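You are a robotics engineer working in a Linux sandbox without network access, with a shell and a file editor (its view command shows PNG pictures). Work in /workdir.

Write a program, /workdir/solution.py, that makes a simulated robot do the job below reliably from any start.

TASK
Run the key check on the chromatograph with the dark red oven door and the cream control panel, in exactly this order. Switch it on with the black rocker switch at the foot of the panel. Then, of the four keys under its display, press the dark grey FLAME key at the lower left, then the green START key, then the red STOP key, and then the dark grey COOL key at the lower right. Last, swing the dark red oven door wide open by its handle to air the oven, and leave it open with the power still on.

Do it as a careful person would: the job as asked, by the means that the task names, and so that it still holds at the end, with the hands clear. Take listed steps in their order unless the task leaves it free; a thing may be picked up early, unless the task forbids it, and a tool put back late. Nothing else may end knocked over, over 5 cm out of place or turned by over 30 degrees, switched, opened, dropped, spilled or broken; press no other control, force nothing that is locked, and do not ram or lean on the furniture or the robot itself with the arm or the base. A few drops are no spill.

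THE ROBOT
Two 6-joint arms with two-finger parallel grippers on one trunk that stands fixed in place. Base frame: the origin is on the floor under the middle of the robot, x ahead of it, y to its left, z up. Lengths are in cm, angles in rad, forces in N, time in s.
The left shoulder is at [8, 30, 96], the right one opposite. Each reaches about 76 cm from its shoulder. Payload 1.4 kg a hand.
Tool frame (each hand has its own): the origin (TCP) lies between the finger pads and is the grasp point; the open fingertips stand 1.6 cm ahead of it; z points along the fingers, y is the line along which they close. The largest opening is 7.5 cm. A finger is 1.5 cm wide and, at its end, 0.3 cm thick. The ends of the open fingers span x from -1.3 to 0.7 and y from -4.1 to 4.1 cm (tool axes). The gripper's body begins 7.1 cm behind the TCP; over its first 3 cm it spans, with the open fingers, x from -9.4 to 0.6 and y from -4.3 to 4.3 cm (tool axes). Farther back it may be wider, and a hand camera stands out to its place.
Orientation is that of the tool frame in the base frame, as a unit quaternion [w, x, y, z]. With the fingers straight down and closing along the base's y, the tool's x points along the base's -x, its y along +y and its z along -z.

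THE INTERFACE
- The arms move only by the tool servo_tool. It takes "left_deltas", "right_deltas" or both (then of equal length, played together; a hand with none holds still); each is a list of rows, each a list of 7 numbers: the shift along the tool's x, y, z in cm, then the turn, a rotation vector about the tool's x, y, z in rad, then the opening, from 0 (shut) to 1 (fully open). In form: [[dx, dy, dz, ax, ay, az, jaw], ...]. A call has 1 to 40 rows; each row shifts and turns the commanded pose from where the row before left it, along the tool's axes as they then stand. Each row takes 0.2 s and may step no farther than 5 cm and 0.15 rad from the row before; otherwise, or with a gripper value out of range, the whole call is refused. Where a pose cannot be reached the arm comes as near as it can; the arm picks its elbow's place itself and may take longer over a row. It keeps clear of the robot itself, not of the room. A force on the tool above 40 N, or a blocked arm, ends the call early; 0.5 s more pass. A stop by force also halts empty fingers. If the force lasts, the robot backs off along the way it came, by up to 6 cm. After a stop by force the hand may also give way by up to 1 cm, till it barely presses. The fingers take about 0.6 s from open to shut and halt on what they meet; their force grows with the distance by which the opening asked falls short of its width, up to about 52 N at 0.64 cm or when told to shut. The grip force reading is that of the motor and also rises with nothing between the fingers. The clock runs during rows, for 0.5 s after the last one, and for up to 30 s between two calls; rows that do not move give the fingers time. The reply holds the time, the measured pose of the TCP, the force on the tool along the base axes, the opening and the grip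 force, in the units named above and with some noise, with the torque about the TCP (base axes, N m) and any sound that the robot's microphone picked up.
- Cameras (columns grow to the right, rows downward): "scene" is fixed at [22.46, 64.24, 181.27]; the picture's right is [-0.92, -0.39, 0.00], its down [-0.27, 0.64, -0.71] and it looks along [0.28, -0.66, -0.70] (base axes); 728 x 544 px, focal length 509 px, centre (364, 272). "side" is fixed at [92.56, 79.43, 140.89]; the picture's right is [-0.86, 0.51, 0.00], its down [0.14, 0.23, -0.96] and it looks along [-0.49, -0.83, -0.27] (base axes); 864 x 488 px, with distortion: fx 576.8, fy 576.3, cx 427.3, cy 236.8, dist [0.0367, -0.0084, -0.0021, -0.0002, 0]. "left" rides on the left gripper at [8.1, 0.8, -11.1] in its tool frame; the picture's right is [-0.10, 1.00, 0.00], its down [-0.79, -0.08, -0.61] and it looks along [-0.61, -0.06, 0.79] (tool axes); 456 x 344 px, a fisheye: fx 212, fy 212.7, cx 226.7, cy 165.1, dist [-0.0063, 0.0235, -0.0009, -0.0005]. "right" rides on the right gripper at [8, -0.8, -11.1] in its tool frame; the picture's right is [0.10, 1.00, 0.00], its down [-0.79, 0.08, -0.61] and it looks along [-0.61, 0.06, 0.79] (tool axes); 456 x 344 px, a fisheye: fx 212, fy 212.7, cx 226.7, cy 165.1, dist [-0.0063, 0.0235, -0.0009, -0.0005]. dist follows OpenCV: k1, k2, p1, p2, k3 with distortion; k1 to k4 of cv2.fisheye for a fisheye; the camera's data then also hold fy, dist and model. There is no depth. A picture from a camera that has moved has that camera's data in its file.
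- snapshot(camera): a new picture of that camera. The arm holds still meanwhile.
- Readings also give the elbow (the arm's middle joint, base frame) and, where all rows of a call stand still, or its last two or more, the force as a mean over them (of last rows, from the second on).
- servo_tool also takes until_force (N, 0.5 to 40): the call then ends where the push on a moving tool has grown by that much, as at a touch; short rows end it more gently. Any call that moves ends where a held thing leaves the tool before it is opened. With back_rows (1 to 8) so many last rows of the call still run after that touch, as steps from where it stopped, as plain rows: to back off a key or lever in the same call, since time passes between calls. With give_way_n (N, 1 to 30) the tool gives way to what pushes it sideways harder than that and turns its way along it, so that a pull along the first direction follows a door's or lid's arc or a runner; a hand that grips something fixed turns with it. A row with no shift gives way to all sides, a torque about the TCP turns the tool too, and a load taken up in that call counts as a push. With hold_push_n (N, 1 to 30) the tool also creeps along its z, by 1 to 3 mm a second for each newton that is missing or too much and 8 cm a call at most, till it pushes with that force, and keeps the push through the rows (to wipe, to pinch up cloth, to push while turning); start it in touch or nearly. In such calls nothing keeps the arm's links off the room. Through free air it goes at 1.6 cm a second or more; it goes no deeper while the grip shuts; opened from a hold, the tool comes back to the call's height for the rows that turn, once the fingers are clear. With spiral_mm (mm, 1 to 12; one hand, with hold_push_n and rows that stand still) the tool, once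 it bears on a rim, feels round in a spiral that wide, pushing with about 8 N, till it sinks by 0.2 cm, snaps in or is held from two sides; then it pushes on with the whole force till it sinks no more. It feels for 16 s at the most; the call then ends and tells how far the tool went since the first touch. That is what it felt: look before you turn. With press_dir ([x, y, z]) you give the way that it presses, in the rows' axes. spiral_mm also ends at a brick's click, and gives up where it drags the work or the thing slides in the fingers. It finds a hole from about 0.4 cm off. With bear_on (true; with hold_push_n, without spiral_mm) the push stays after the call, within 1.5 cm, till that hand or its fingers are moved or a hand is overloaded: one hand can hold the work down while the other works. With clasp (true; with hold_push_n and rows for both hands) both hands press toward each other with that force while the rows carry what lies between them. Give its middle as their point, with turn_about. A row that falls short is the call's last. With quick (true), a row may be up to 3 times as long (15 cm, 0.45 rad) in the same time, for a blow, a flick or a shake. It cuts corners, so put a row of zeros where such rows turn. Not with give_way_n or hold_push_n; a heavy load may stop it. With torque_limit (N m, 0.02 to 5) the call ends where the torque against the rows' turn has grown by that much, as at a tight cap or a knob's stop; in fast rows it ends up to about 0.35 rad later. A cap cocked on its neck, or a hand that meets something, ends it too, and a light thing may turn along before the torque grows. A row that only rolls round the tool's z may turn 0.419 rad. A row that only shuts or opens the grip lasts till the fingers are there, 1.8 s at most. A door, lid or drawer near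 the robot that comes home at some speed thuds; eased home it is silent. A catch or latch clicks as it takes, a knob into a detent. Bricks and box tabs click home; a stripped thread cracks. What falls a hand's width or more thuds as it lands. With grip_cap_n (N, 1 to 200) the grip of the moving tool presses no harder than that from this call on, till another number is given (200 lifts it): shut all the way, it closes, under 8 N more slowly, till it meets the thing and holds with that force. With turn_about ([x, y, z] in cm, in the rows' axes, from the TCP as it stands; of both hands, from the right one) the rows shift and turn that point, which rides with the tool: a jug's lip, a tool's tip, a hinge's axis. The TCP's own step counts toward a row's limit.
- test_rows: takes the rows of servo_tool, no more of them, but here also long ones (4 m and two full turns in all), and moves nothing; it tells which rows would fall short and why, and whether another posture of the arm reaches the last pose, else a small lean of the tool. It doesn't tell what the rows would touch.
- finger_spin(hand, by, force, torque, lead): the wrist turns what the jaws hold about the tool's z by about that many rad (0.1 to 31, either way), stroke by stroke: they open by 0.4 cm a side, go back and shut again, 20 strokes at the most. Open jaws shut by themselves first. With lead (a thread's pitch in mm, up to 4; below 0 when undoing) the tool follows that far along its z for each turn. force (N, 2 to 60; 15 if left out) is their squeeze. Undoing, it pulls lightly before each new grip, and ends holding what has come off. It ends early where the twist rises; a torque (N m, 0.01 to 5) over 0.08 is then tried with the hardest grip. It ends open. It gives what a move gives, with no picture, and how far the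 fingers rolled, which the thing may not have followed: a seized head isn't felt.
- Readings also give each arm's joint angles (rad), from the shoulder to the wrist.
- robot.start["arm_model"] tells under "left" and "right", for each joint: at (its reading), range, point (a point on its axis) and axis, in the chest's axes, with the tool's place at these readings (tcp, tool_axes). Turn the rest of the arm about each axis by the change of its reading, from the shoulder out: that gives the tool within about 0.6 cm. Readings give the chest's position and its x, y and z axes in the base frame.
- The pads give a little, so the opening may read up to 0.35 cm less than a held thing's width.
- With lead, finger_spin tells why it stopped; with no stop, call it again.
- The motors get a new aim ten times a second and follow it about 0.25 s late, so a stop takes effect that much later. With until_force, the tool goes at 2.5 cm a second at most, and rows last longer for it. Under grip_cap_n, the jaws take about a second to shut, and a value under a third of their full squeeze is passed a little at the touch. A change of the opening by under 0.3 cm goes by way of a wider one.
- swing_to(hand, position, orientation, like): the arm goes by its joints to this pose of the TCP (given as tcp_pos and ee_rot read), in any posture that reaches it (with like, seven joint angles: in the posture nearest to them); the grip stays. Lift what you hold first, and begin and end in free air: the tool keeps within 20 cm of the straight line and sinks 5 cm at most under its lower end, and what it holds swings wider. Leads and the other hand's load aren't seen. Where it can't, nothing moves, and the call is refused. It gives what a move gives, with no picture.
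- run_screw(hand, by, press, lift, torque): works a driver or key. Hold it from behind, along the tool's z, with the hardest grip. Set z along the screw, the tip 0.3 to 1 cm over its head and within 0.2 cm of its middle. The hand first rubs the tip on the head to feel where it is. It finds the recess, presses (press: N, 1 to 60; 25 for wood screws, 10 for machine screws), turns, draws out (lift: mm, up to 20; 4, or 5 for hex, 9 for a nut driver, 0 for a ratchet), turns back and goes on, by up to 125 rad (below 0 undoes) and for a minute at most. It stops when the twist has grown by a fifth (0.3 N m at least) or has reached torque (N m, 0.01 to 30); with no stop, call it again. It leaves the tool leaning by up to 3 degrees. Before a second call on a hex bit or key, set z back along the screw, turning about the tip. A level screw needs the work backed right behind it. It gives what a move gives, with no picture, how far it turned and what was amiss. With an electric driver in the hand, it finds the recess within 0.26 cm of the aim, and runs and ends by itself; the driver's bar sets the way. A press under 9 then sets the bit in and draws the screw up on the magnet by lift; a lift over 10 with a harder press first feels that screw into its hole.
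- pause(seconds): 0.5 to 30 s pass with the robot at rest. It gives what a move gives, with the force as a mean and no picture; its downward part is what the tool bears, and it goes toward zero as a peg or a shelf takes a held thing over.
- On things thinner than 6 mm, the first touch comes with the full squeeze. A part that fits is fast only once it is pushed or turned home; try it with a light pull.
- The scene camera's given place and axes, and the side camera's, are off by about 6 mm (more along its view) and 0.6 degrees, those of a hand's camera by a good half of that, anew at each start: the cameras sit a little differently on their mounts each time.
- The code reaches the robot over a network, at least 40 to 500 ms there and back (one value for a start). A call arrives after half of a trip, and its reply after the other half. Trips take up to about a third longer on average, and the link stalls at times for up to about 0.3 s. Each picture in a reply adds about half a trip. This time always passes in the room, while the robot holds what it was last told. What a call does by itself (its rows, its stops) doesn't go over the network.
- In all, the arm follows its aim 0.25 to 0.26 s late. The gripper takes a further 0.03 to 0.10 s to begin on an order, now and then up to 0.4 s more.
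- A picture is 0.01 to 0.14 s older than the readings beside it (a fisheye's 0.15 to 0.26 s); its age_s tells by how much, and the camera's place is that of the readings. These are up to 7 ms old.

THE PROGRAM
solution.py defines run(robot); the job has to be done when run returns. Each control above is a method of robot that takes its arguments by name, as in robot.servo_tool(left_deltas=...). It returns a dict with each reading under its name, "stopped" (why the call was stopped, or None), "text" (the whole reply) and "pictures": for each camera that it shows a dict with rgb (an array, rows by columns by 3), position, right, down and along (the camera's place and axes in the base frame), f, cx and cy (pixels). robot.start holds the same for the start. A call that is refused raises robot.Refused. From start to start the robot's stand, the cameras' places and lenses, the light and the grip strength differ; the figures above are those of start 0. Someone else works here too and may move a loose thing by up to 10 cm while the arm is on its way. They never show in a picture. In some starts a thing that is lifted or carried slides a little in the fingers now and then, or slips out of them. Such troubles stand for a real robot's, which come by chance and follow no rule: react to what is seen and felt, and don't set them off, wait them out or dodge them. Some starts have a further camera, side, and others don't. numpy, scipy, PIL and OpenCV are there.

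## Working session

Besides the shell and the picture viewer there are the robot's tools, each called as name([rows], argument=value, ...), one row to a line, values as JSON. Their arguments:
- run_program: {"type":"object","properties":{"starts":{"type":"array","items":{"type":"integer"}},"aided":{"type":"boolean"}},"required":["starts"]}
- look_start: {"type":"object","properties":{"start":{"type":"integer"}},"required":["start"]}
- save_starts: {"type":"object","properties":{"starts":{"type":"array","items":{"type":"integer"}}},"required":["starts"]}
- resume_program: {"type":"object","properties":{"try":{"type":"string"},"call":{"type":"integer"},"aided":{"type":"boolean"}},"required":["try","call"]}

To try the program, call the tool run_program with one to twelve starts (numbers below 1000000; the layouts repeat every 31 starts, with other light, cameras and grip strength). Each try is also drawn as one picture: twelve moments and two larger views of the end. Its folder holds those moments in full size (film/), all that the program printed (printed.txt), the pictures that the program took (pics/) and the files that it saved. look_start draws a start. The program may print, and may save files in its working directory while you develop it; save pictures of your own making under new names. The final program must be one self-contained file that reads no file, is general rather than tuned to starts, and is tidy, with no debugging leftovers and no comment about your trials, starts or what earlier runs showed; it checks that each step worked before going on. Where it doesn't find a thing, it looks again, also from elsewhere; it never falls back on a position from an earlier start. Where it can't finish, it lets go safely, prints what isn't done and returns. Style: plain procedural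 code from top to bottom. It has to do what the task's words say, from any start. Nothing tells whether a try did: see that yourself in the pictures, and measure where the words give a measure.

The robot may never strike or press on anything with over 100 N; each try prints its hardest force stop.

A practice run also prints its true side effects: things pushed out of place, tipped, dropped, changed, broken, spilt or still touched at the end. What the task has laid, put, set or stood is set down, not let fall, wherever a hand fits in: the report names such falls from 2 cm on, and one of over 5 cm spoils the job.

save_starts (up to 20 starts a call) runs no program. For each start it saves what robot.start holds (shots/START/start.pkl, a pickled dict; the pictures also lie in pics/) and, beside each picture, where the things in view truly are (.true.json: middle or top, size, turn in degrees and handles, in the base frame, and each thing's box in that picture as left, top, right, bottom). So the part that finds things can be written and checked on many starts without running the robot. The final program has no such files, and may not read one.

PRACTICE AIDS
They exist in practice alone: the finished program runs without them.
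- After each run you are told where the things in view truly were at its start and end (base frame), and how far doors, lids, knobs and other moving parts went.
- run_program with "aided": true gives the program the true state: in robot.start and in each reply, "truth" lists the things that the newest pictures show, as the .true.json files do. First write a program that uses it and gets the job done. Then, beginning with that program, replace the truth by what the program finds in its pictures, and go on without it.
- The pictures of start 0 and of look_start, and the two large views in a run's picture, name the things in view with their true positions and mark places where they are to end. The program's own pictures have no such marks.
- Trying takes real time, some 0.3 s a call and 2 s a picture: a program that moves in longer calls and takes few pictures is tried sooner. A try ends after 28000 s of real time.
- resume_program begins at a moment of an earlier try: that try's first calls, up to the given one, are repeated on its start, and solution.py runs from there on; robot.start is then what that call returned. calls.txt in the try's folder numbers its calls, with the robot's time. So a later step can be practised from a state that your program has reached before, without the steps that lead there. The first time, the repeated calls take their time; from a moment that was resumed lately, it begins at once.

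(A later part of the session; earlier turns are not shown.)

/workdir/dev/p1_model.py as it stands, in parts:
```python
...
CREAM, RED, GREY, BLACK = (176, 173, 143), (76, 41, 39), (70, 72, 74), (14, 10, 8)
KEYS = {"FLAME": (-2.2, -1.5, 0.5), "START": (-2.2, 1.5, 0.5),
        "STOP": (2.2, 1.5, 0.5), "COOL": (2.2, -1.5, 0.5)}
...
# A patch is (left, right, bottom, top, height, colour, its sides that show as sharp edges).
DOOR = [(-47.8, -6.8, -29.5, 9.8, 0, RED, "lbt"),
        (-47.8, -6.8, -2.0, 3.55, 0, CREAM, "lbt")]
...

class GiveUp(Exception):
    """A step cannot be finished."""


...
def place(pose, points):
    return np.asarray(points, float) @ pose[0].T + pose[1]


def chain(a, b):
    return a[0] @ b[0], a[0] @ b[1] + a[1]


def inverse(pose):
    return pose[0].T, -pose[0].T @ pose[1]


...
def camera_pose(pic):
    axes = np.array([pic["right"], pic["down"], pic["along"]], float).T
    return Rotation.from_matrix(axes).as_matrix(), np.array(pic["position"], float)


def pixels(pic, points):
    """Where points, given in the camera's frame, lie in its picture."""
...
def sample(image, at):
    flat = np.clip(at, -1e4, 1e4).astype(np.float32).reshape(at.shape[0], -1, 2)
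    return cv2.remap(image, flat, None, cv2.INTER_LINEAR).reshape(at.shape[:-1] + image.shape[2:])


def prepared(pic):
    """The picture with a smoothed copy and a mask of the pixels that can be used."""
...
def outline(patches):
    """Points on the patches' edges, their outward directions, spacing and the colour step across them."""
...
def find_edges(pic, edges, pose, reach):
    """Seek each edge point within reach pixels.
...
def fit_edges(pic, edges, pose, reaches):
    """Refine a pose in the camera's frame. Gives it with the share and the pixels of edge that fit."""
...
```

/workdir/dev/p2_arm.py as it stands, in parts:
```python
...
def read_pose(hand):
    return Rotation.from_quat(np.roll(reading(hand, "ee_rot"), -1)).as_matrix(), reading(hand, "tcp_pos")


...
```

```bash
cd /workdir/dev; cat t8.py; echo ------; cat t9.py; echo ------; cat t10.py; echo -----; cat e5.py; echo ----; cat disp.py; ls ../runs/009_start8 ../runs/008_start8 | head -80; nproc
```

```text
from p1_model import *
import pickle,json,time
from cam import true_origin
np.set_printoptions(precision=2,suppress=True,linewidth=170)
er={'scene':[],'side':[]}
for i in range(31):
    s=pickle.load(open(f'../shots/{i}/start.pkl','rb'));o=true_origin(json.load(open(f'../shots/{i}/pics/000_scene.true.json'))['things'])
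    out=[]
    for c in ('scene','side'):
        t=time.time();pic=prepared(s['pictures'][c]);F=find_front(pic)
        if F is None: out.append(None);continue
        _,sh,n=fit_edges(pic,outline(FRONT),chain(inverse(camera_pose(pic)),F),(3,2,2))
        e=np.r_[F[1]-o,np.degrees(heading_of(-F[0][:,2]))+45];er[c].append(e);out.append((str(e),round(float(sh),2),n,round(time.time()-t,1)))
    print(i,*out)
for c in er: print(c,len(er[c]),np.mean(er[c],0),np.std(er[c],0))
------
import pickle,glob,sys
exec(open('p1_model.py').read())
np.set_printoptions(precision=2,suppress=True,linewidth=170)
def drawfit(p,patches=FRONT,k=2):
    pic=prepared(p);e=outline(patches);pts,at,ac,seen=find_edges(pic,e,p['pose'],3)
    im=cv2.resize(p['rgb'][...,::-1],None,fx=k,fy=k,interpolation=cv2.INTER_CUBIC)
    pr=pixels(pic,place(p['pose'],pts));r=((pr-at)*ac).sum(1)
    for q in (pixels(pic,place(p['pose'],e[0]))+.5)*k:
        if abs(q).max()<4000: cv2.circle(im,(int(q[0]),int(q[1])),1,(255,0,0),-1)
    for q,d in zip((pr+.5)*k,r): cv2.circle(im,(int(q[0]),int(q[1])),2,(0,255,0) if abs(d)<1 else (0,0,255),-1)
    return im[::-1,::-1]
if __name__=='__main__':
  ims=[]
  for f in sorted(glob.glob('../runs/007_start8/v*.pkl')):
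    p=pickle.load(open(f,'rb'))
    if 'display' in p['tag'] or ' 5' in p['tag'] or '2.7' in p['tag']: print(p['tag'],p['on_tool'][1],p['reply']['time_s'],p['age_s'])
    if p['tag'] in('rocker 5','rocker 1.2'): ims.append(drawfit(p))
  cv2.imwrite('/tmp/a.png',np.hstack(ims))
------
import pickle,glob,json,sys
exec(open('p1_model.py').read())
np.set_printoptions(precision=2,suppress=True,linewidth=170)
P0=dict(pl=-6.3,pb=-29.4,pt=13.9,pz=0,dw=5.75,d0=3.63,d1=10.4,dz=0,kw=1.68,kh=0.77,kz=0.5,n0=-6,nw=1.0,nh=0.74,nz=0,nu=2.4,nv=2.0,
  lw=4.23,l0=-22.8,l1=-19.98,sw=1.05,s0=-27.4,s1=-24.33,sz=0.33,dl=-47.8,db=-29.5,dt=9.8,doz=0.0,tl=-47.8,t0=-2.0,t1=3.55,tz=0,v0=-43.85,v1=-15.8,vv=-21.85,vp=1.17,vh=0.34,vz=0.3,vb=0)
def build(p):
    D=[(p['dl'],-6.8,p['db'],p['dt'],p['doz'],RED,'lbt'),(p['tl'],-6.8,p['t0'],p['t1'],p['tz'],CREAM,'bt')]
    D+=[(p['v0'],p['v1'],y-p['vh'],y+p['vh'],p['vz'],CREAM,s) for y,s in zip(p['vv']-p['vp']*np.arange(5),("lrt","lr","lr","lr","lrb"))]
    Q=[(p['pl'],6.3,p['pb'],p['pt'],p['pz'],CREAM,'lbt'),(-p['dw'],p['dw'],p['d0'],p['d1'],p['dz'],BLACK,'lrbt'),(-p['lw'],p['lw'],p['l0'],p['l1'],0,(215,216,200),'lrbt'),(-p['sw'],p['sw'],p['s0'],p['s1'],p['sz'],(32,31,28),'lrbt')]
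    Q+=[(x-p['kw'],x+p['kw'],y-p['kh'],y+p['kh'],p['kz'],c,'lrbt') for (x,y,z),c in zip(KEYS.values(),(GREY,(60,120,80),(135,60,58),GREY))]
    Q+=[(x-p['nw'],x+p['nw'],y-p['nh'],y+p['nh'],p['nz'],(135,140,150),'lrbt') for x in (-p['nu'],0,p['nu']) for y in p['n0']-p['nv']*np.arange(4)]
    return [FRONT[0]]+D+Q
B0=build(P0);names=['body','door','stripe']+['vent']*5+['panel','disp','label','rocker']+['key']*4+['pad']*12
def pts(B,B0):
    o=[];lab=[];foot=[]
    for (l,r,b,t,h,_,sides),q,nm in zip(B,B0,names):
        for s in sides:
            a,c={'l':((l,b),(l,t)),'r':((r,b),(r,t)),'b':((l,b),(r,b)),'t':((l,t),(r,t))}[s]
            ln=q[3]-q[2] if s in 'lr' else q[1]-q[0];k=max(1,round(ln/(0.6 if ln<12 else 1.3)))
            o+=[(*x,h) for x in np.linspace(a,c,k+2)[1:-1]];lab+=[nm+s]*k
    return np.array(o),np.array(lab)
E0=outline(B0);_,lab=pts(B0,B0);raised=np.array([l[:3] in('key','roc','ven') for l in lab])
V=[]
for d in sys.argv[1:]:
  for f in sorted(glob.glob(f'../runs/{d}/v*.pkl')):
    p=pickle.load(open(f,'rb'))
    if 'display2' in p['tag'] or 'usable' not in p or 'door' in p['tag']: continue
    V.append([dict(prepared(p),usable=p['usable'].astype(np.float32)),p['pose']])
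for pic,v,R,t in pickle.load(open('ba.pkl','rb'))[1]:
    if pic.get('model')=='fisheye' or len(V)%2 or 1: V.append([dict(prepared(pic),usable=v),(R,t)])
print(len(V));P=dict(P0);keys=[k for k in P if k not in('tl',)]
for it in range(4):
    X,_=pts(build(P),B0);Ed=(X,)+E0[1:];M=[]
    for v in V:
        v[1],sh,c=fit_edges(v[0],Ed,v[1],(4,3,2))
        p_,at,ac,ln,seen=find_edges(v[0],Ed,v[1],4 if v[0].get('model')=='fisheye' else 2)
        idx=np.array([np.argmin(abs(X[:,:2]-q[:2]).sum(1)) for q in p_]);foot=(((inverse(v[1])[1]-X[idx])*E0[1][idx]).sum(1)>0)
        M.append((idx,foot,at,ac,ln))
    def res(x):
        p=dict(P);p.update(zip(keys,x));X=pts(build(p),B0)[0]
        out=[(x[:len(keys)]-[P0[k] for k in keys])*1,[((p['s0']+p['s1'])/2+25.9)*300]]
        for i,(v,(idx,foot,at,ac,ln)) in enumerate(zip(V,M)):
            y=x[len(keys)+6*i:][:6];Y=X[idx].copy();Y[foot,2]=0
            out.append(((pixels(v[0],place((turn(y[:3]/20)@v[1][0],v[1][1]+y[3:]),Y))-at)*ac).sum(1))
        return np.concatenate(out)
    x=np.r_[[P[k] for k in keys],np.zeros(6*len(V))];nk=len(keys)+1
    vi=np.r_[np.full(nk,-1),np.concatenate([np.full(len(m[0]),i) for i,m in enumerate(M)])];W=np.r_[np.full(nk,5.),np.concatenate([m[4] for m in M])]
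    from scipy.sparse import csr_matrix,hstack,diags
    for _ in range(3):
        r=res(x);J1=np.array([(res(x+1e-3*np.eye(len(x))[j])-r)/1e-3 for j in range(len(keys))]).T;k=np.nonzero(vi>=0)[0];rr=[];cc=[];dd=[]
        for j in range(6):
            d=x.copy();d[len(keys)+j::6]+=1e-3;rr.append(k);cc.append(6*vi[k]+j);dd.append(((res(d)-r)/1e-3)[k])
        J=hstack([csr_matrix(J1),csr_matrix((np.concatenate(dd),(np.concatenate(rr),np.concatenate(cc))),shape=(len(r),6*len(V)))]).tocsr()
        w=W/(1+(r/0.6)**2);w[:nk]=5;x-=np.linalg.solve((J.T@diags(w)@J).toarray()+1e-3*np.eye(len(x)),J.T@(w*r))
    P.update(zip(keys,map(float,x)))
    for i,v in enumerate(V): y=x[len(keys)+6*i:][:6];v[1]=(turn(y[:3]/20)@v[1][0],v[1][1]+y[3:])
    r=res(x)
print({k:round(v,2) for k,v in P.items()})
L=np.r_[['p']*nk,np.concatenate([lab[m[0]] for m in M])];fe=np.array([v[0].get('model')=='fisheye' for v in V]+[False])[vi]
print(' | '.join('%s %.1f/%.1f'%(l,np.median(r[(L==l)&fe]),np.percentile(abs(r[(L==l)&fe]),75)) for l in sorted(set(lab))))
-----
import pickle
np.set_printoptions(precision=2,suppress=True,linewidth=170)
TIP=np.array([0.05,0,1.6])
def run(robot):
    front=find_front(prepared(robot.start['pictures']['scene']));H=new_hand(robot,'right');N=[0]
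    hd=heading_of(-front[0][:,2]);n=front[0][:,2]
    def at(pt,off,R): return R,place(front,pt)+n*off-R@TIP
    def watch(tag,k=7):
        out=[];t0=H['reply']['time_s']
        for i in range(k):
            out.append((round(H['reply']['time_s']-t0,1),float(reading(H,'tcp_pos')[2]),float((reading(H,'contact_force')@n).round(0))))
            H['reply']=robot.pause(seconds=0.5)
        print(tag,joints(H),' '.join('%.1f:%.2f(%d)'%o for o in out))
    R=pointing(hd+np.radians(22),10)
    q=solve(H,at((0,-14,0),12,R));q0=joints(H);qa=q0.copy();qa[1]=-0.1;qa[2]=1.8;qa[0]=0.3
    H['jaw']=0
    move(H,by_joints(H,[qa,q]),step=4);watch('view',4);look(H,FRONT,front,True)
    for sl,dip in((22,0),(30,-15)):
      R=pointing(hd+np.radians(sl),dip)
      for step in (3,1):
        move(H,[at((0,6,0),5,R)],step=step);watch(f'up {step} {dip}')
        move(H,[at(KEYS['FLAME'],4,R)],step=step);watch(f'down {step} {dip}')
----
import pickle,glob,cv2,numpy as np,sys
sys.path.insert(0,'/workdir/dev')
from p1_model import *
ims=[]
for d in sys.argv[1:]:
  for f in sorted(glob.glob(d+'/v*.pkl')):
    p=pickle.load(open(f,'rb'))
    if 'display' in p['tag']:
        c,_=flattened(dict(p,smooth=p['rgb'],usable=p['usable'].astype(np.float32)),p['pose'],mesh(-6.5,6.5,2,11.5,0.035))
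        ims.append(cv2.putText(c[::-1,:,::-1].copy(),p['tag']+' %d'%p['reply']['time_s'],(5,20),0,0.6,(0,255,255),2))
while len(ims)%5: ims.append(ims[0]*0)
cv2.imwrite('/tmp/a.png',np.vstack([np.hstack(ims[k:k+5]) for k in range(0,len(ims),5)]))
../runs/008_start8:
calls.txt
film
film.png
pics
printed.txt
solution.py

../runs/009_start8:
calls.txt
film
film.png
pics
printed.txt
solution.py
v000.pkl
v001.pkl
v002.pkl
v003.pkl
v004.pkl
v005.pkl
v006.pkl
v007.pkl
v008.pkl
v009.pkl
v010.pkl
v011.pkl
v012.pkl
v013.pkl
v014.pkl
v015.pkl
v016.pkl
v017.pkl
v018.pkl
v019.pkl
v020.pkl
v021.pkl
v022.pkl
v023.pkl
v024.pkl
v025.pkl
v026.pkl
v027.pkl
v028.pkl
v029.pkl
2
```

View /workdir/start0/pics/000_scene.png

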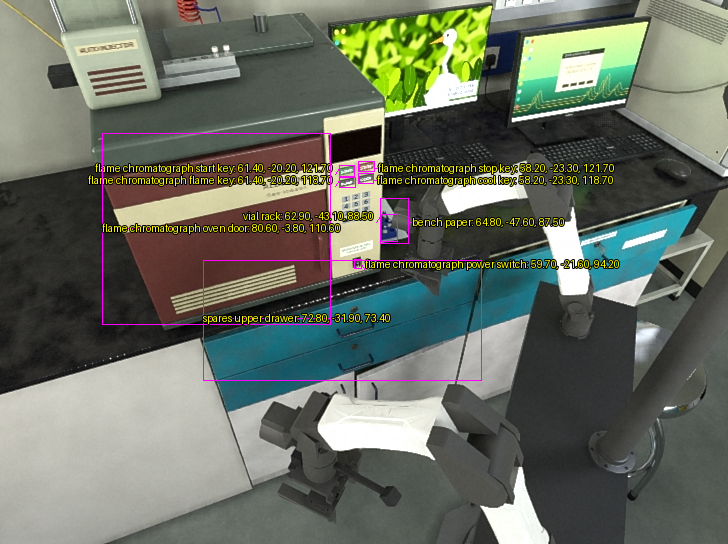

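```bash
cd /workdir/dev; python - <<'E'
s=open('p1_model.py').read()
a=s.index('DOOR = [(-47.8');b=s.index('class GiveUp')
new='''DOOR = [(-47.65, -6.8, -29.6, 9.8, 0, RED, "lbt"),
        (-47.65, -6.8, -2.0, 3.53, 0, CREAM, "bt")]
DOOR += [(-43.7, -15.8, y - 0.33, y + 0.33, 0.4, CREAM, sides)
         for y, sides in zip(-21.86 - 1.15 * np.arange(5), ("lrt", "lr", "lr", "lr", "lrb"))]
PANEL = [(-6.5, 6.3, -29.6, 13.95, -0.4, CREAM, "lbt"),
         (-5.78, 5.78, 3.56, 10.43, -0.15, BLACK, "lrbt"),
         (-4.23, 4.23, -22.8, -20.0, 0, (215, 216, 200), "lrbt"),
         (-1.06, 1.06, -27.46, -24.33, 0.25, (32, 31, 28), "lrbt")]
PANEL += [(x - 1.67, x + 1.67, y - 0.78, y + 0.78, 0.41, colour, "lrbt")
          for (x, y, _), colour in zip(KEYS.values(), (GREY, (60, 120, 80), (135, 60, 58), GREY))]
PANEL += [(x - 1.01, x + 1.01, y - 0.8, y + 0.8, -0.1, (135, 140, 150), "lrbt")
          for x in (-2.4, 0, 2.4) for y in (-6, -8, -10, -12)]
FRONT = [(-48.2, 6.4, -31.2, 15.5, 0, (58, 68, 62), "")] + DOOR + PANEL


'''
open('p1_model.py','w').write(s[:a]+new+s[b:])
E
cat > t11.py <<'E'
import pickle,glob,sys
exec(open('p1_model.py').read())
np.set_printoptions(precision=2,suppress=True,linewidth=170)
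for d in sys.argv[1:]:
  for f in sorted(glob.glob(f'../runs/{d}/v*.pkl')):
    p=pickle.load(open(f,'rb'))
    if 'usable' not in p or 'display2' in p['tag']: continue
    pic=dict(prepared(p),usable=p['usable'].astype(np.float32))
    o=[]
    for P in (FRONT,[FRONT[0]]+[d[:6]+('',) for d in DOOR]+PANEL):
        q,sh,n=fit_edges(pic,outline(P),p['pose'],(6,4,3,2,2))
        tip=place(chain(inverse(q),inverse(p['on_tool'])),[0.05,0,1.6])
        o+=[round(float(sh),2),int(n),tip]
    print(p['tag'].ljust(16),*o)
E
python t11.py 009_start8; time python t8.py | tail -34
```

```text
view             0.9 1626 [  0.85 -12.94  12.83] 0.97 1140 [  0.92 -12.97  12.8 ]
tips             0.83 1191 [  0.04 -21.59   6.53] 0.97 896 [  0.04 -21.54   6.62]
rocker 4         0.75 614 [  0.24 -25.2    5.05] 1.0 349 [  0.23 -25.03   5.11]
rocker pressed   0.76 493 [  0.04 -24.99   0.39] 0.0 0 [ -0.5  -24.83   0.02]
rocker display   0.84 1177 [-0.47  6.71  6.06] 0.99 906 [-0.35  6.66  6.02]
FLAME 4          0.87 1591 [-1.35 -0.87  5.3 ] 0.93 1236 [-1.34 -0.87  5.29]
FLAME 2.2        0.89 1747 [-2.25 -2.06  2.56] 0.95 1431 [-2.24 -2.06  2.57]
FLAME 1.0        0.9 1709 [-2.26 -1.49  1.44] 0.96 1407 [-2.25 -1.48  1.45]
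FLAME pressed    0.94 1789 [-2.58 -1.59  0.24] 0.99 1486 [-2.57 -1.59  0.25]
FLAME display    0.87 1255 [-0.59  5.64  6.47] 0.99 941 [-0.56  5.58  6.45]
START 4          0.92 1360 [-1.3   3.23  5.38] 0.96 934 [-1.29  3.22  5.36]
START 2.2        0.9 1567 [-2.11  1.14  2.55] 0.97 1229 [-2.1   1.15  2.54]
START 1.0        0.89 1514 [-2.28  1.52  1.33] 0.96 1217 [-2.28  1.52  1.33]
START pressed    0.89 1537 [-2.62  1.37  0.2 ] 0.97 1254 [-2.61  1.37  0.21]
START display    0.85 1240 [-0.33  5.64  6.33] 0.99 958 [-0.3   5.6   6.31]
STOP 4           0.93 1312 [2.52 2.27 5.12] 0.98 975 [2.52 2.24 5.11]
STOP 2.2         0.89 1224 [2.78 2.31 2.78] 0.99 1002 [2.78 2.31 2.77]
STOP 1.0         0.88 1324 [2.13 1.53 1.33] 0.99 1130 [2.14 1.53 1.34]
STOP pressed     0.87 1304 [1.79 1.29 0.29] 0.99 1115 [1.8  1.29 0.29]
STOP display     0.84 1149 [0.3  6.52 6.76] 1.0 901 [0.41 6.49 6.7 ]
COOL 4           0.85 1405 [ 2.05 -1.98  4.89] 0.91 1119 [ 2.05 -1.98  4.89]
COOL 2.2         0.85 1362 [ 2.63 -0.66  2.74] 0.93 1134 [ 2.64 -0.66  2.75]
COOL 1.0         0.87 1445 [ 2.33 -1.55  1.4 ] 0.94 1208 [ 2.33 -1.56  1.41]
COOL pressed     0.9 1557 [ 2.14 -1.51  0.19] 0.96 1307 [ 2.14 -1.51  0.19]
COOL display     0.84 1164 [0.24 6.3  6.88] 0.98 888 [0.35 6.27 6.82]
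0 ('[ 0.65  1.16 -0.52 -0.33]', 0.97, np.float64(2233.6440011171435), 2.2) ('[ 0.66  0.33 -0.28 -0.22]', 0.82, np.float64(2089.675562173098), 2.4)
1 ('[ 0.45 -0.75 -0.39 -0.07]', 0.96, np.float64(2408.277976449979), 2.2) ('[-1.15  0.3  -0.14 -0.99]', 0.86, np.float64(1861.0821350744504), 2.3)
2 ('[ 1.68  1.71 -0.91  0.39]', 0.98, np.float64(2406.819717034583), 2.1) ('[ 0.55 -0.34 -0.45  0.09]', 0.81, np.float64(2264.0943904016317), 2.2)
3 ('[-1.27  0.86 -1.12 -0.72]', 0.9, np.float64(2282.1431898022506), 1.9) ('[-1.35  0.12  0.02 -0.73]', 0.84, np.float64(1729.2154678836641), 1.8)
4 ('[ 0.14  0.75 -0.06  0.01]', 0.94, np.float64(2422.3835332551744), 1.9) ('[-0.14  0.36 -0.11 -0.5 ]', 0.84, np.float64(2253.205195838018), 2.1)
5 ('[ 0.5   0.32 -0.94 -0.17]', 0.98, np.float64(2276.489803490619), 2.1) ('[-0.15  0.25  0.37 -0.1 ]', 0.82, np.float64(2315.9051736684205), 2.1)
6 ('[ 0.66  0.39 -1.2  -0.2 ]', 0.94, np.float64(2317.797414140753), 2.3) ('[-0.21 -0.43 -0.35  0.17]', 0.71, np.float64(1878.7578274833522), 2.8)
7 ('[ 0.72 -0.36 -0.37  0.18]', 0.95, np.float64(2366.136492144038), 2.9) ('[-0.83 -0.59 -1.28 -0.26]', 0.81, np.float64(2344.730038561004), 2.4)
8 ('[ 0.91 -0.63 -1.83  0.02]', 0.97, np.float64(2223.9883701852286), 2.3) ('[-0.5  -0.61 -0.39 -0.25]', 0.82, np.float64(2507.6190965451988), 2.3)
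9 ('[-0.52  0.57  0.8  -0.09]', 0.96, np.float64(2341.0674785792053), 2.1) ('[-0.24 -0.07  0.34 -0.25]', 0.8, np.float64(2332.927869390625), 2.3)
10 ('[-0.56 -0.8   0.15 -0.74]', 0.96, np.float64(2395.461148487376), 2.3) None
11 ('[ 0.34 -0.24  0.88 -0.16]', 0.96, np.float64(2286.9592343506383), 2.2) None
12 ('[ 0.35  0.83 -0.99  0.09]', 0.95, np.float64(2189.3776286706625), 2.3) ('[ 0.37 -0.46  0.76 -0.19]', 0.87, np.float64(1894.6997102476319), 2.4)
13 ('[ 1.05 -1.13 -0.64 -0.19]', 0.98, np.float64(2437.8356363954636), 2.2) ('[ 0.11 -0.39 -0.58 -0.5 ]', 0.85, np.float64(2082.7492969585282), 2.5)
14 ('[ 1.24  2.82  1.63 -0.2 ]', 0.98, np.float64(2698.8360023154623), 2.3) ('[-0.26  0.46 -0.17 -0.36]', 0.87, np.float64(1472.7592485010541), 2.3)
15 ('[ 1.07 -0.42  0.42  0.39]', 0.98, np.float64(2371.79194691433), 2.5) ('[ 0.79  0.43 -0.3  -0.02]', 0.88, np.float64(2300.4306444332165), 2.4)
16 ('[ 0.45  1.44 -0.14 -0.33]', 0.93, np.float64(2284.3951777557295), 2.3) ('[ 0.08  0.12 -0.3  -0.21]', 0.84, np.float64(1700.2059283603471), 2.5)
17 ('[ 0.12  1.55 -0.51 -0.49]', 0.93, np.float64(2312.3588147369937), 2.2) ('[ 0.12 -0.73 -0.65 -0.22]', 0.86, np.float64(2162.5279950693716), 2.5)
18 ('[-0.61 -0.04  2.53 -0.27]', 0.97, np.float64(2425.08566699292), 2.1) None
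19 ('[-0.54  1.97 -1.39 -0.47]', 0.95, np.float64(2407.9228145004445), 2.2) ('[-0.13 -0.01 -0.32 -0.43]', 0.78, np.float64(1546.7777208898995), 2.3)
20 ('[ 0.42 -0.31 -0.27 -0.43]', 0.94, np.float64(2238.055344222), 2.2) None
21 ('[-0.07  0.03  0.99 -0.2 ]', 0.96, np.float64(2393.530606008369), 2.1) ('[-0.1  -0.17  0.3  -0.5 ]', 0.86, np.float64(2186.675615403912), 2.4)
22 ('[ 1.65 -0.09  0.54 -0.04]', 0.98, np.float64(2244.732909679206), 2.5) ('[-0.72  0.47 -0.32 -0.86]', 0.84, np.float64(2035.8951020687923), 2.6)
23 ('[-0.84 -0.11  0.81 -0.39]', 0.98, np.float64(2285.5895628422754), 2.5) ('[ 0.11  1.51 -1.05 -0.28]', 0.97, np.float64(2637.012802507081), 2.5)
24 ('[ 0.45 -0.21  0.65 -0.48]', 0.95, np.float64(2291.0804100287614), 2.4) ('[1.13 0.42 0.76 0.38]', 0.77, np.float64(2406.214834472819), 2.3)
25 ('[-0.18 -1.04  0.12 -0.36]', 0.95, np.float64(2340.7502813485135), 2.1) ('[-0.42 -1.05 -0.44 -0.43]', 0.85, np.float64(2376.887632233881), 2.2)
26 ('[ 1.02 -1.14  1.27  0.11]', 0.97, np.float64(2379.420544660412), 2.2) ('[-0.11  0.83 -0.16 -0.55]', 0.85, np.float64(2256.8642540268347), 2.2)
27 ('[-1.08  0.29 -0.46 -0.36]', 0.94, np.float64(2196.5163032641653), 1.9) ('[-0.33 -0.03 -1.03 -0.59]', 0.87, np.float64(2222.151546401894), 2.2)
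28 ('[ 0.09  0.35 -0.85 -0.61]', 0.97, np.float64(2528.2041072984102), 2.0) ('[ 0.25  0.08 -0.32 -0.42]', 0.81, np.float64(1644.4041193072476), 2.2)
29 ('[ 0.92 -0.73  0.58 -0.28]', 0.94, np.float64(2219.4361350331587), 2.0) ('[ 0.49  0.29  0.06 -0.39]', 0.86, np.float64(1824.2596680097374), 2.2)
30 ('[ 0.93 -0.3   0.67  0.24]', 0.98, np.float64(2257.465612058397), 2.2) None
scene 31 [ 0.33  0.22 -0.02 -0.2 ] [0.74 0.96 0.96 0.28]
side 26 [-0.08  0.04 -0.23 -0.33] [0.56 0.53 0.48 0.3 ]
real	2m20.:00s
user	2m17.978s
sys	0m0.196s
```

```bash
cd /workdir/dev; cat > t9.py <<'E'
import pickle,glob,sys
exec(open('p1_model.py').read())
np.set_printoptions(precision=2,suppress=True,linewidth=170)
def drawfit(p,patches=FRONT,k=2,pose=None):
    pic=prepared(p)
    if 'usable' in p: pic['usable']=p['usable'].astype(np.float32)
    pose=pose or p['pose']
    e=outline(patches);pts,at,ac,ln,seen=find_edges(pic,e,pose,3)
    im=cv2.resize(p['rgb'][...,::-1],None,fx=k,fy=k,interpolation=cv2.INTER_CUBIC)
    pr=pixels(pic,place(pose,pts));r=((pr-at)*ac).sum(1)
    for q in (pixels(pic,place(pose,e[0]))+.5)*k:
        if abs(q).max()<4000: cv2.circle(im,(int(q[0]),int(q[1])),1,(255,0,0),-1)
    for q,d in zip((pr+.5)*k,r): cv2.circle(im,(int(q[0]),int(q[1])),2,(0,255,0) if abs(d)<1 else (0,0,255),-1)
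    return im[::-1,::-1]
if __name__=='__main__':
  ims=[]
  for f in sorted(glob.glob('../runs/009_start8/v*.pkl')):
    p=pickle.load(open(f,'rb'))
    if p['tag'] in('rocker 4','rocker pressed','tips','view'):
        pic=dict(prepared(p),usable=p['usable'].astype(np.float32))
        ims.append(drawfit(p,pose=fit_edges(pic,outline(FRONT),p['pose'],(6,4,3,2,2))[0]))
  cv2.imwrite('/tmp/a.png',np.vstack([np.hstack(ims[:2]),np.hstack(ims[2:])]))
E
python t9.py
```

```text
(no output)
```

View /tmp/a.png

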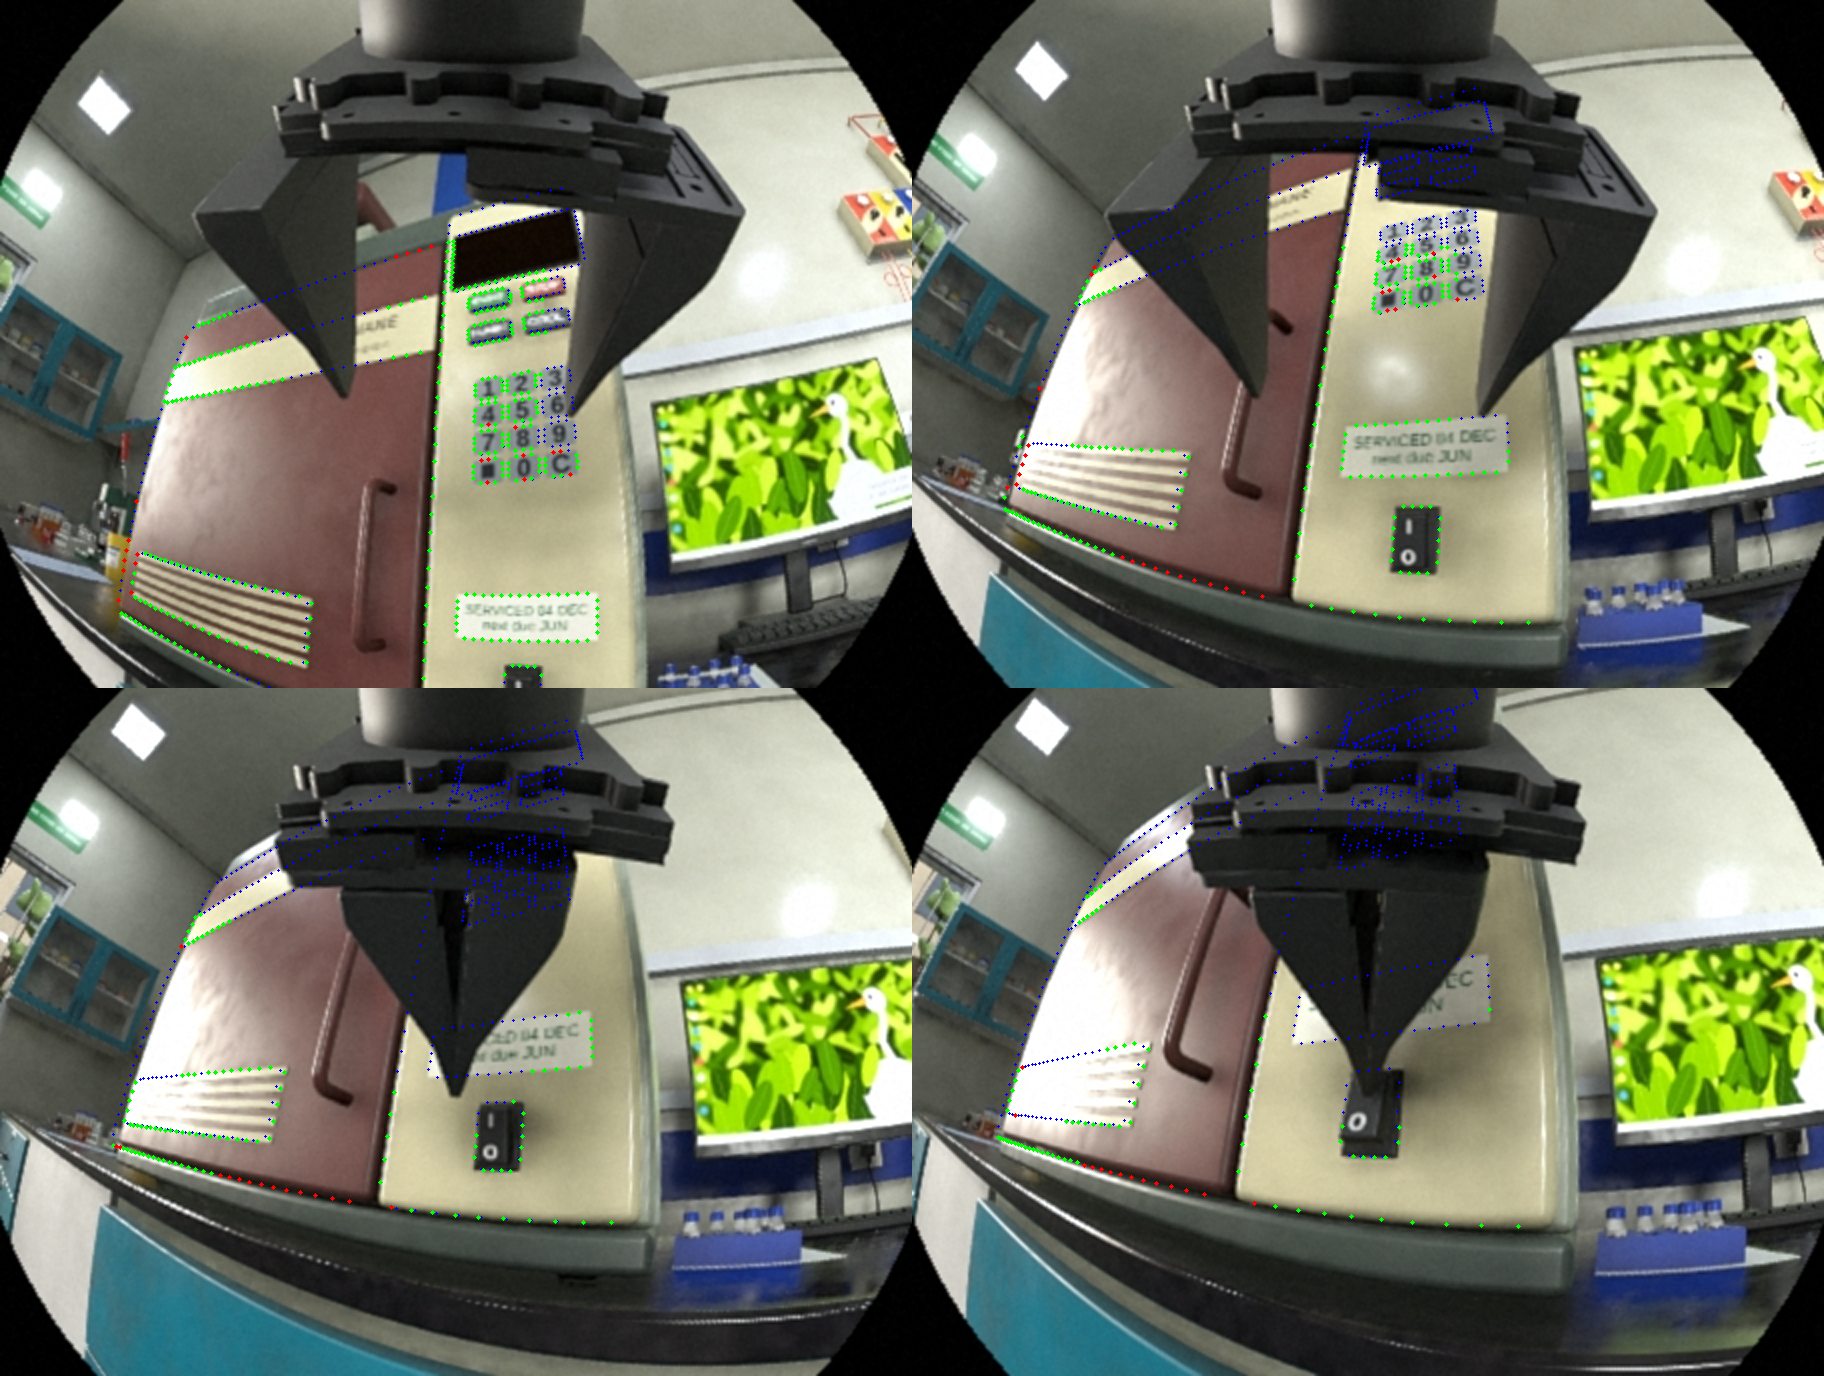

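```bash
cd /workdir/dev; cat > t12.py <<'E'
import pickle,glob,sys
exec(open('p1_model.py').read());exec(open('p2_arm.py').read())
np.set_printoptions(precision=2,suppress=True,linewidth=170)
RIM=[(-4.0,0,-1.5),(-0.5,0,1.6),(0.6,0,1.6),(0.6,0.25,1.6),(0.6,0.5,0),(0.6,0.8,-1.5),(0.6,1.3,-3)]
def rim_points(gap,RIM=RIM):
    rim=np.array(RIM,float);way=np.r_[0,np.cumsum(np.linalg.norm(np.diff(rim,axis=0),axis=1))]
    rim=np.array([np.interp(np.arange(0,way[-1],0.15),way,a) for a in rim.T]).T+[0,gap,0]
    return rim,(rim*[1,-1,1])[::-1]
def seat(pic,on_tool,gap,RIM=RIM):
    to=inverse(on_tool);pts=[];nrm=[]
    for rim in rim_points(gap,RIM):
        at=pixels(pic,place(to,rim));d=np.gradient(at,axis=0);d/=np.linalg.norm(d,axis=1,keepdims=True)
        pts.append(rim);nrm.append(d[:,::-1]*[1,-1])
    pts=np.vstack(pts);nrm=np.vstack(nrm)
    img=np.log(pic['smooth']+20)
    best=np.zeros(3)
    for step in (0.1,0.025):
        g=np.mgrid[-9:10,-9:10,-9:10].reshape(3,-1).T*step+best
        at=pixels(pic,place(to,pts-g[:,None]))
        c=(sample(img,at+nrm)-sample(img,at-nrm)).max(2)
        sc=np.tanh(c/0.3).mean(1);best=g[sc.argmax()]
    return best,sc.max(),pixels(pic,place(to,pts-best)),nrm
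if __name__=='__main__':
  out=[];ims=[]
  for i in range(31):
    s=pickle.load(open(f'../shots/{i}/start.pkl','rb'));o=[]
    for n in ('left','right'):
        pic=prepared(s['pictures'][n]);H=dict(reply=s,name=n);ot=chain(inverse(read_pose(H)),camera_pose(pic))
        b,sc,at,nrm=seat(pic,ot,s[n+'_gripper_width']/2);o+=[b,round(float(sc),2)];out.append(np.r_[b,sc])
        if i in(0,8,13,22):
            im=cv2.resize(pic['rgb'][...,::-1],None,fx=4,fy=4,interpolation=cv2.INTER_CUBIC)
            for q,d in zip((at+.5)*4,nrm): cv2.line(im,tuple(q.astype(int)),tuple((q+4*d).astype(int)),(0,255,0))
            ims.append(im[480:900,560:1260][::-1,::-1])
    print(i,*o)
  print(np.mean(out,0),np.std(out,0))
  cv2.imwrite('/tmp/a.png',np.vstack([np.hstack(ims[k:k+2]) for k in range(0,8,2)]))
  for f in ('v000','v001'):
    p=pickle.load(open(f'../runs/009_start8/{f}.pkl','rb'));print(seat(prepared(p),p['on_tool'],3.75)[:2])
E
python t12.py
```

```text
0 [-0.05 -0.23  0.43] 0.77 [ 0.23 -0.05 -0.18] 0.5
1 [-0.28 -0.05  0.3 ] 0.78 [0.03 0.1  0.08] 0.6
2 [-0.15 -0.08  0.78] 0.54 [-0.02 -0.12 -0.1 ] 0.49
3 [-0.4   0.35  0.25] 0.84 [ 1.   -0.48 -1.12] 0.52
4 [-0.18 -0.28  0.68] 0.79 [ 0.    0.33 -0.45] 0.56
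5 [-0.55 -0.1   0.78] 0.81 [-0.12 -0.3   0.05] 0.51
6 [-0.08  0.15 -0.18] 0.77 [ 0.5  -0.28 -1.  ] 0.45
7 [-0.05 -0.25  0.12] 0.78 [ 0.08 -0.35  0.15] 0.57
8 [-0.12 -0.03  0.45] 0.76 [-0.35 -0.1   0.57] 0.63
9 [-0.6   0.1   0.58] 0.82 [ 0.1  -0.1  -0.28] 0.52
10 [0.4  0.05 0.05] 0.77 [ 0.15 -0.2  -0.1 ] 0.58
11 [-0.5  -0.28  0.53] 0.81 [ 0.    0.12 -0.15] 0.5
12 [-0.83 -0.05  0.55] 0.53 [ 1.1  -1.   -1.12] 0.3
13 [-0.05 -0.03  0.08] 0.78 [ 0.    0.28 -0.03] 0.59
14 [-0.35 -0.05  0.73] 0.79 [ 0.05  0.2  -0.12] 0.5
15 [-0.2  0.1 -0.2] 0.81 [ 0.   -0.35  0.58] 0.59
16 [0.18 0.23 0.3 ] 0.65 [ 0.85 -0.8  -0.78] 0.48
17 [0.08 0.   0.23] 0.74 [ 0.1  0.1 -0.2] 0.57
18 [-0.03  0.23  0.55] 0.62 [-0.2   0.4   0.12] 0.67
19 [-0.28 -0.2   0.  ] 0.8 [-0.28  0.   -0.15] 0.57
20 [-0.38 -0.47  0.5 ] 0.79 [ 0.08 -0.58  0.03] 0.5
21 [-0.33  0.    0.45] 0.81 [ 0.33  0.05 -0.12] 0.55
22 [-0.38  0.1   0.15] 0.83 [-0.1  -0.25  0.73] 0.69
23 [ 0.35  0.23 -0.02] 0.61 [0.1 0.3 0.3] 0.51
24 [ 0.1  -0.05  0.7 ] 0.82 [-0.8   0.33  0.53] 0.7
25 [0.1  0.2  0.28] 0.8 [ 0.28 -0.28 -0.02] 0.52
26 [0.3  0.12 0.35] 0.81 [ 0.6  -0.75 -0.83] 0.48
27 [ 0.03 -0.15  0.15] 0.83 [ 0.18 -0.12  0.33] 0.54
28 [-0.12  0.03  0.6 ] 0.75 [ 0.23 -0.33 -0.73] 0.49
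29 [-0.4   0.08  0.23] 0.81 [-0.08  0.3   0.15] 0.52
30 [-0.15  0.2   0.48] 0.79 [-0.43 -0.33  0.25] 0.72
[-0.02 -0.07  0.12  0.65] [0.36 0.28 0.45 0.13]
(array([-0.38, -0.05,  0.78]), np.float32(0.77416927))
(array([-0.38, -0.05,  0.78]), np.float32(0.74679947))
```

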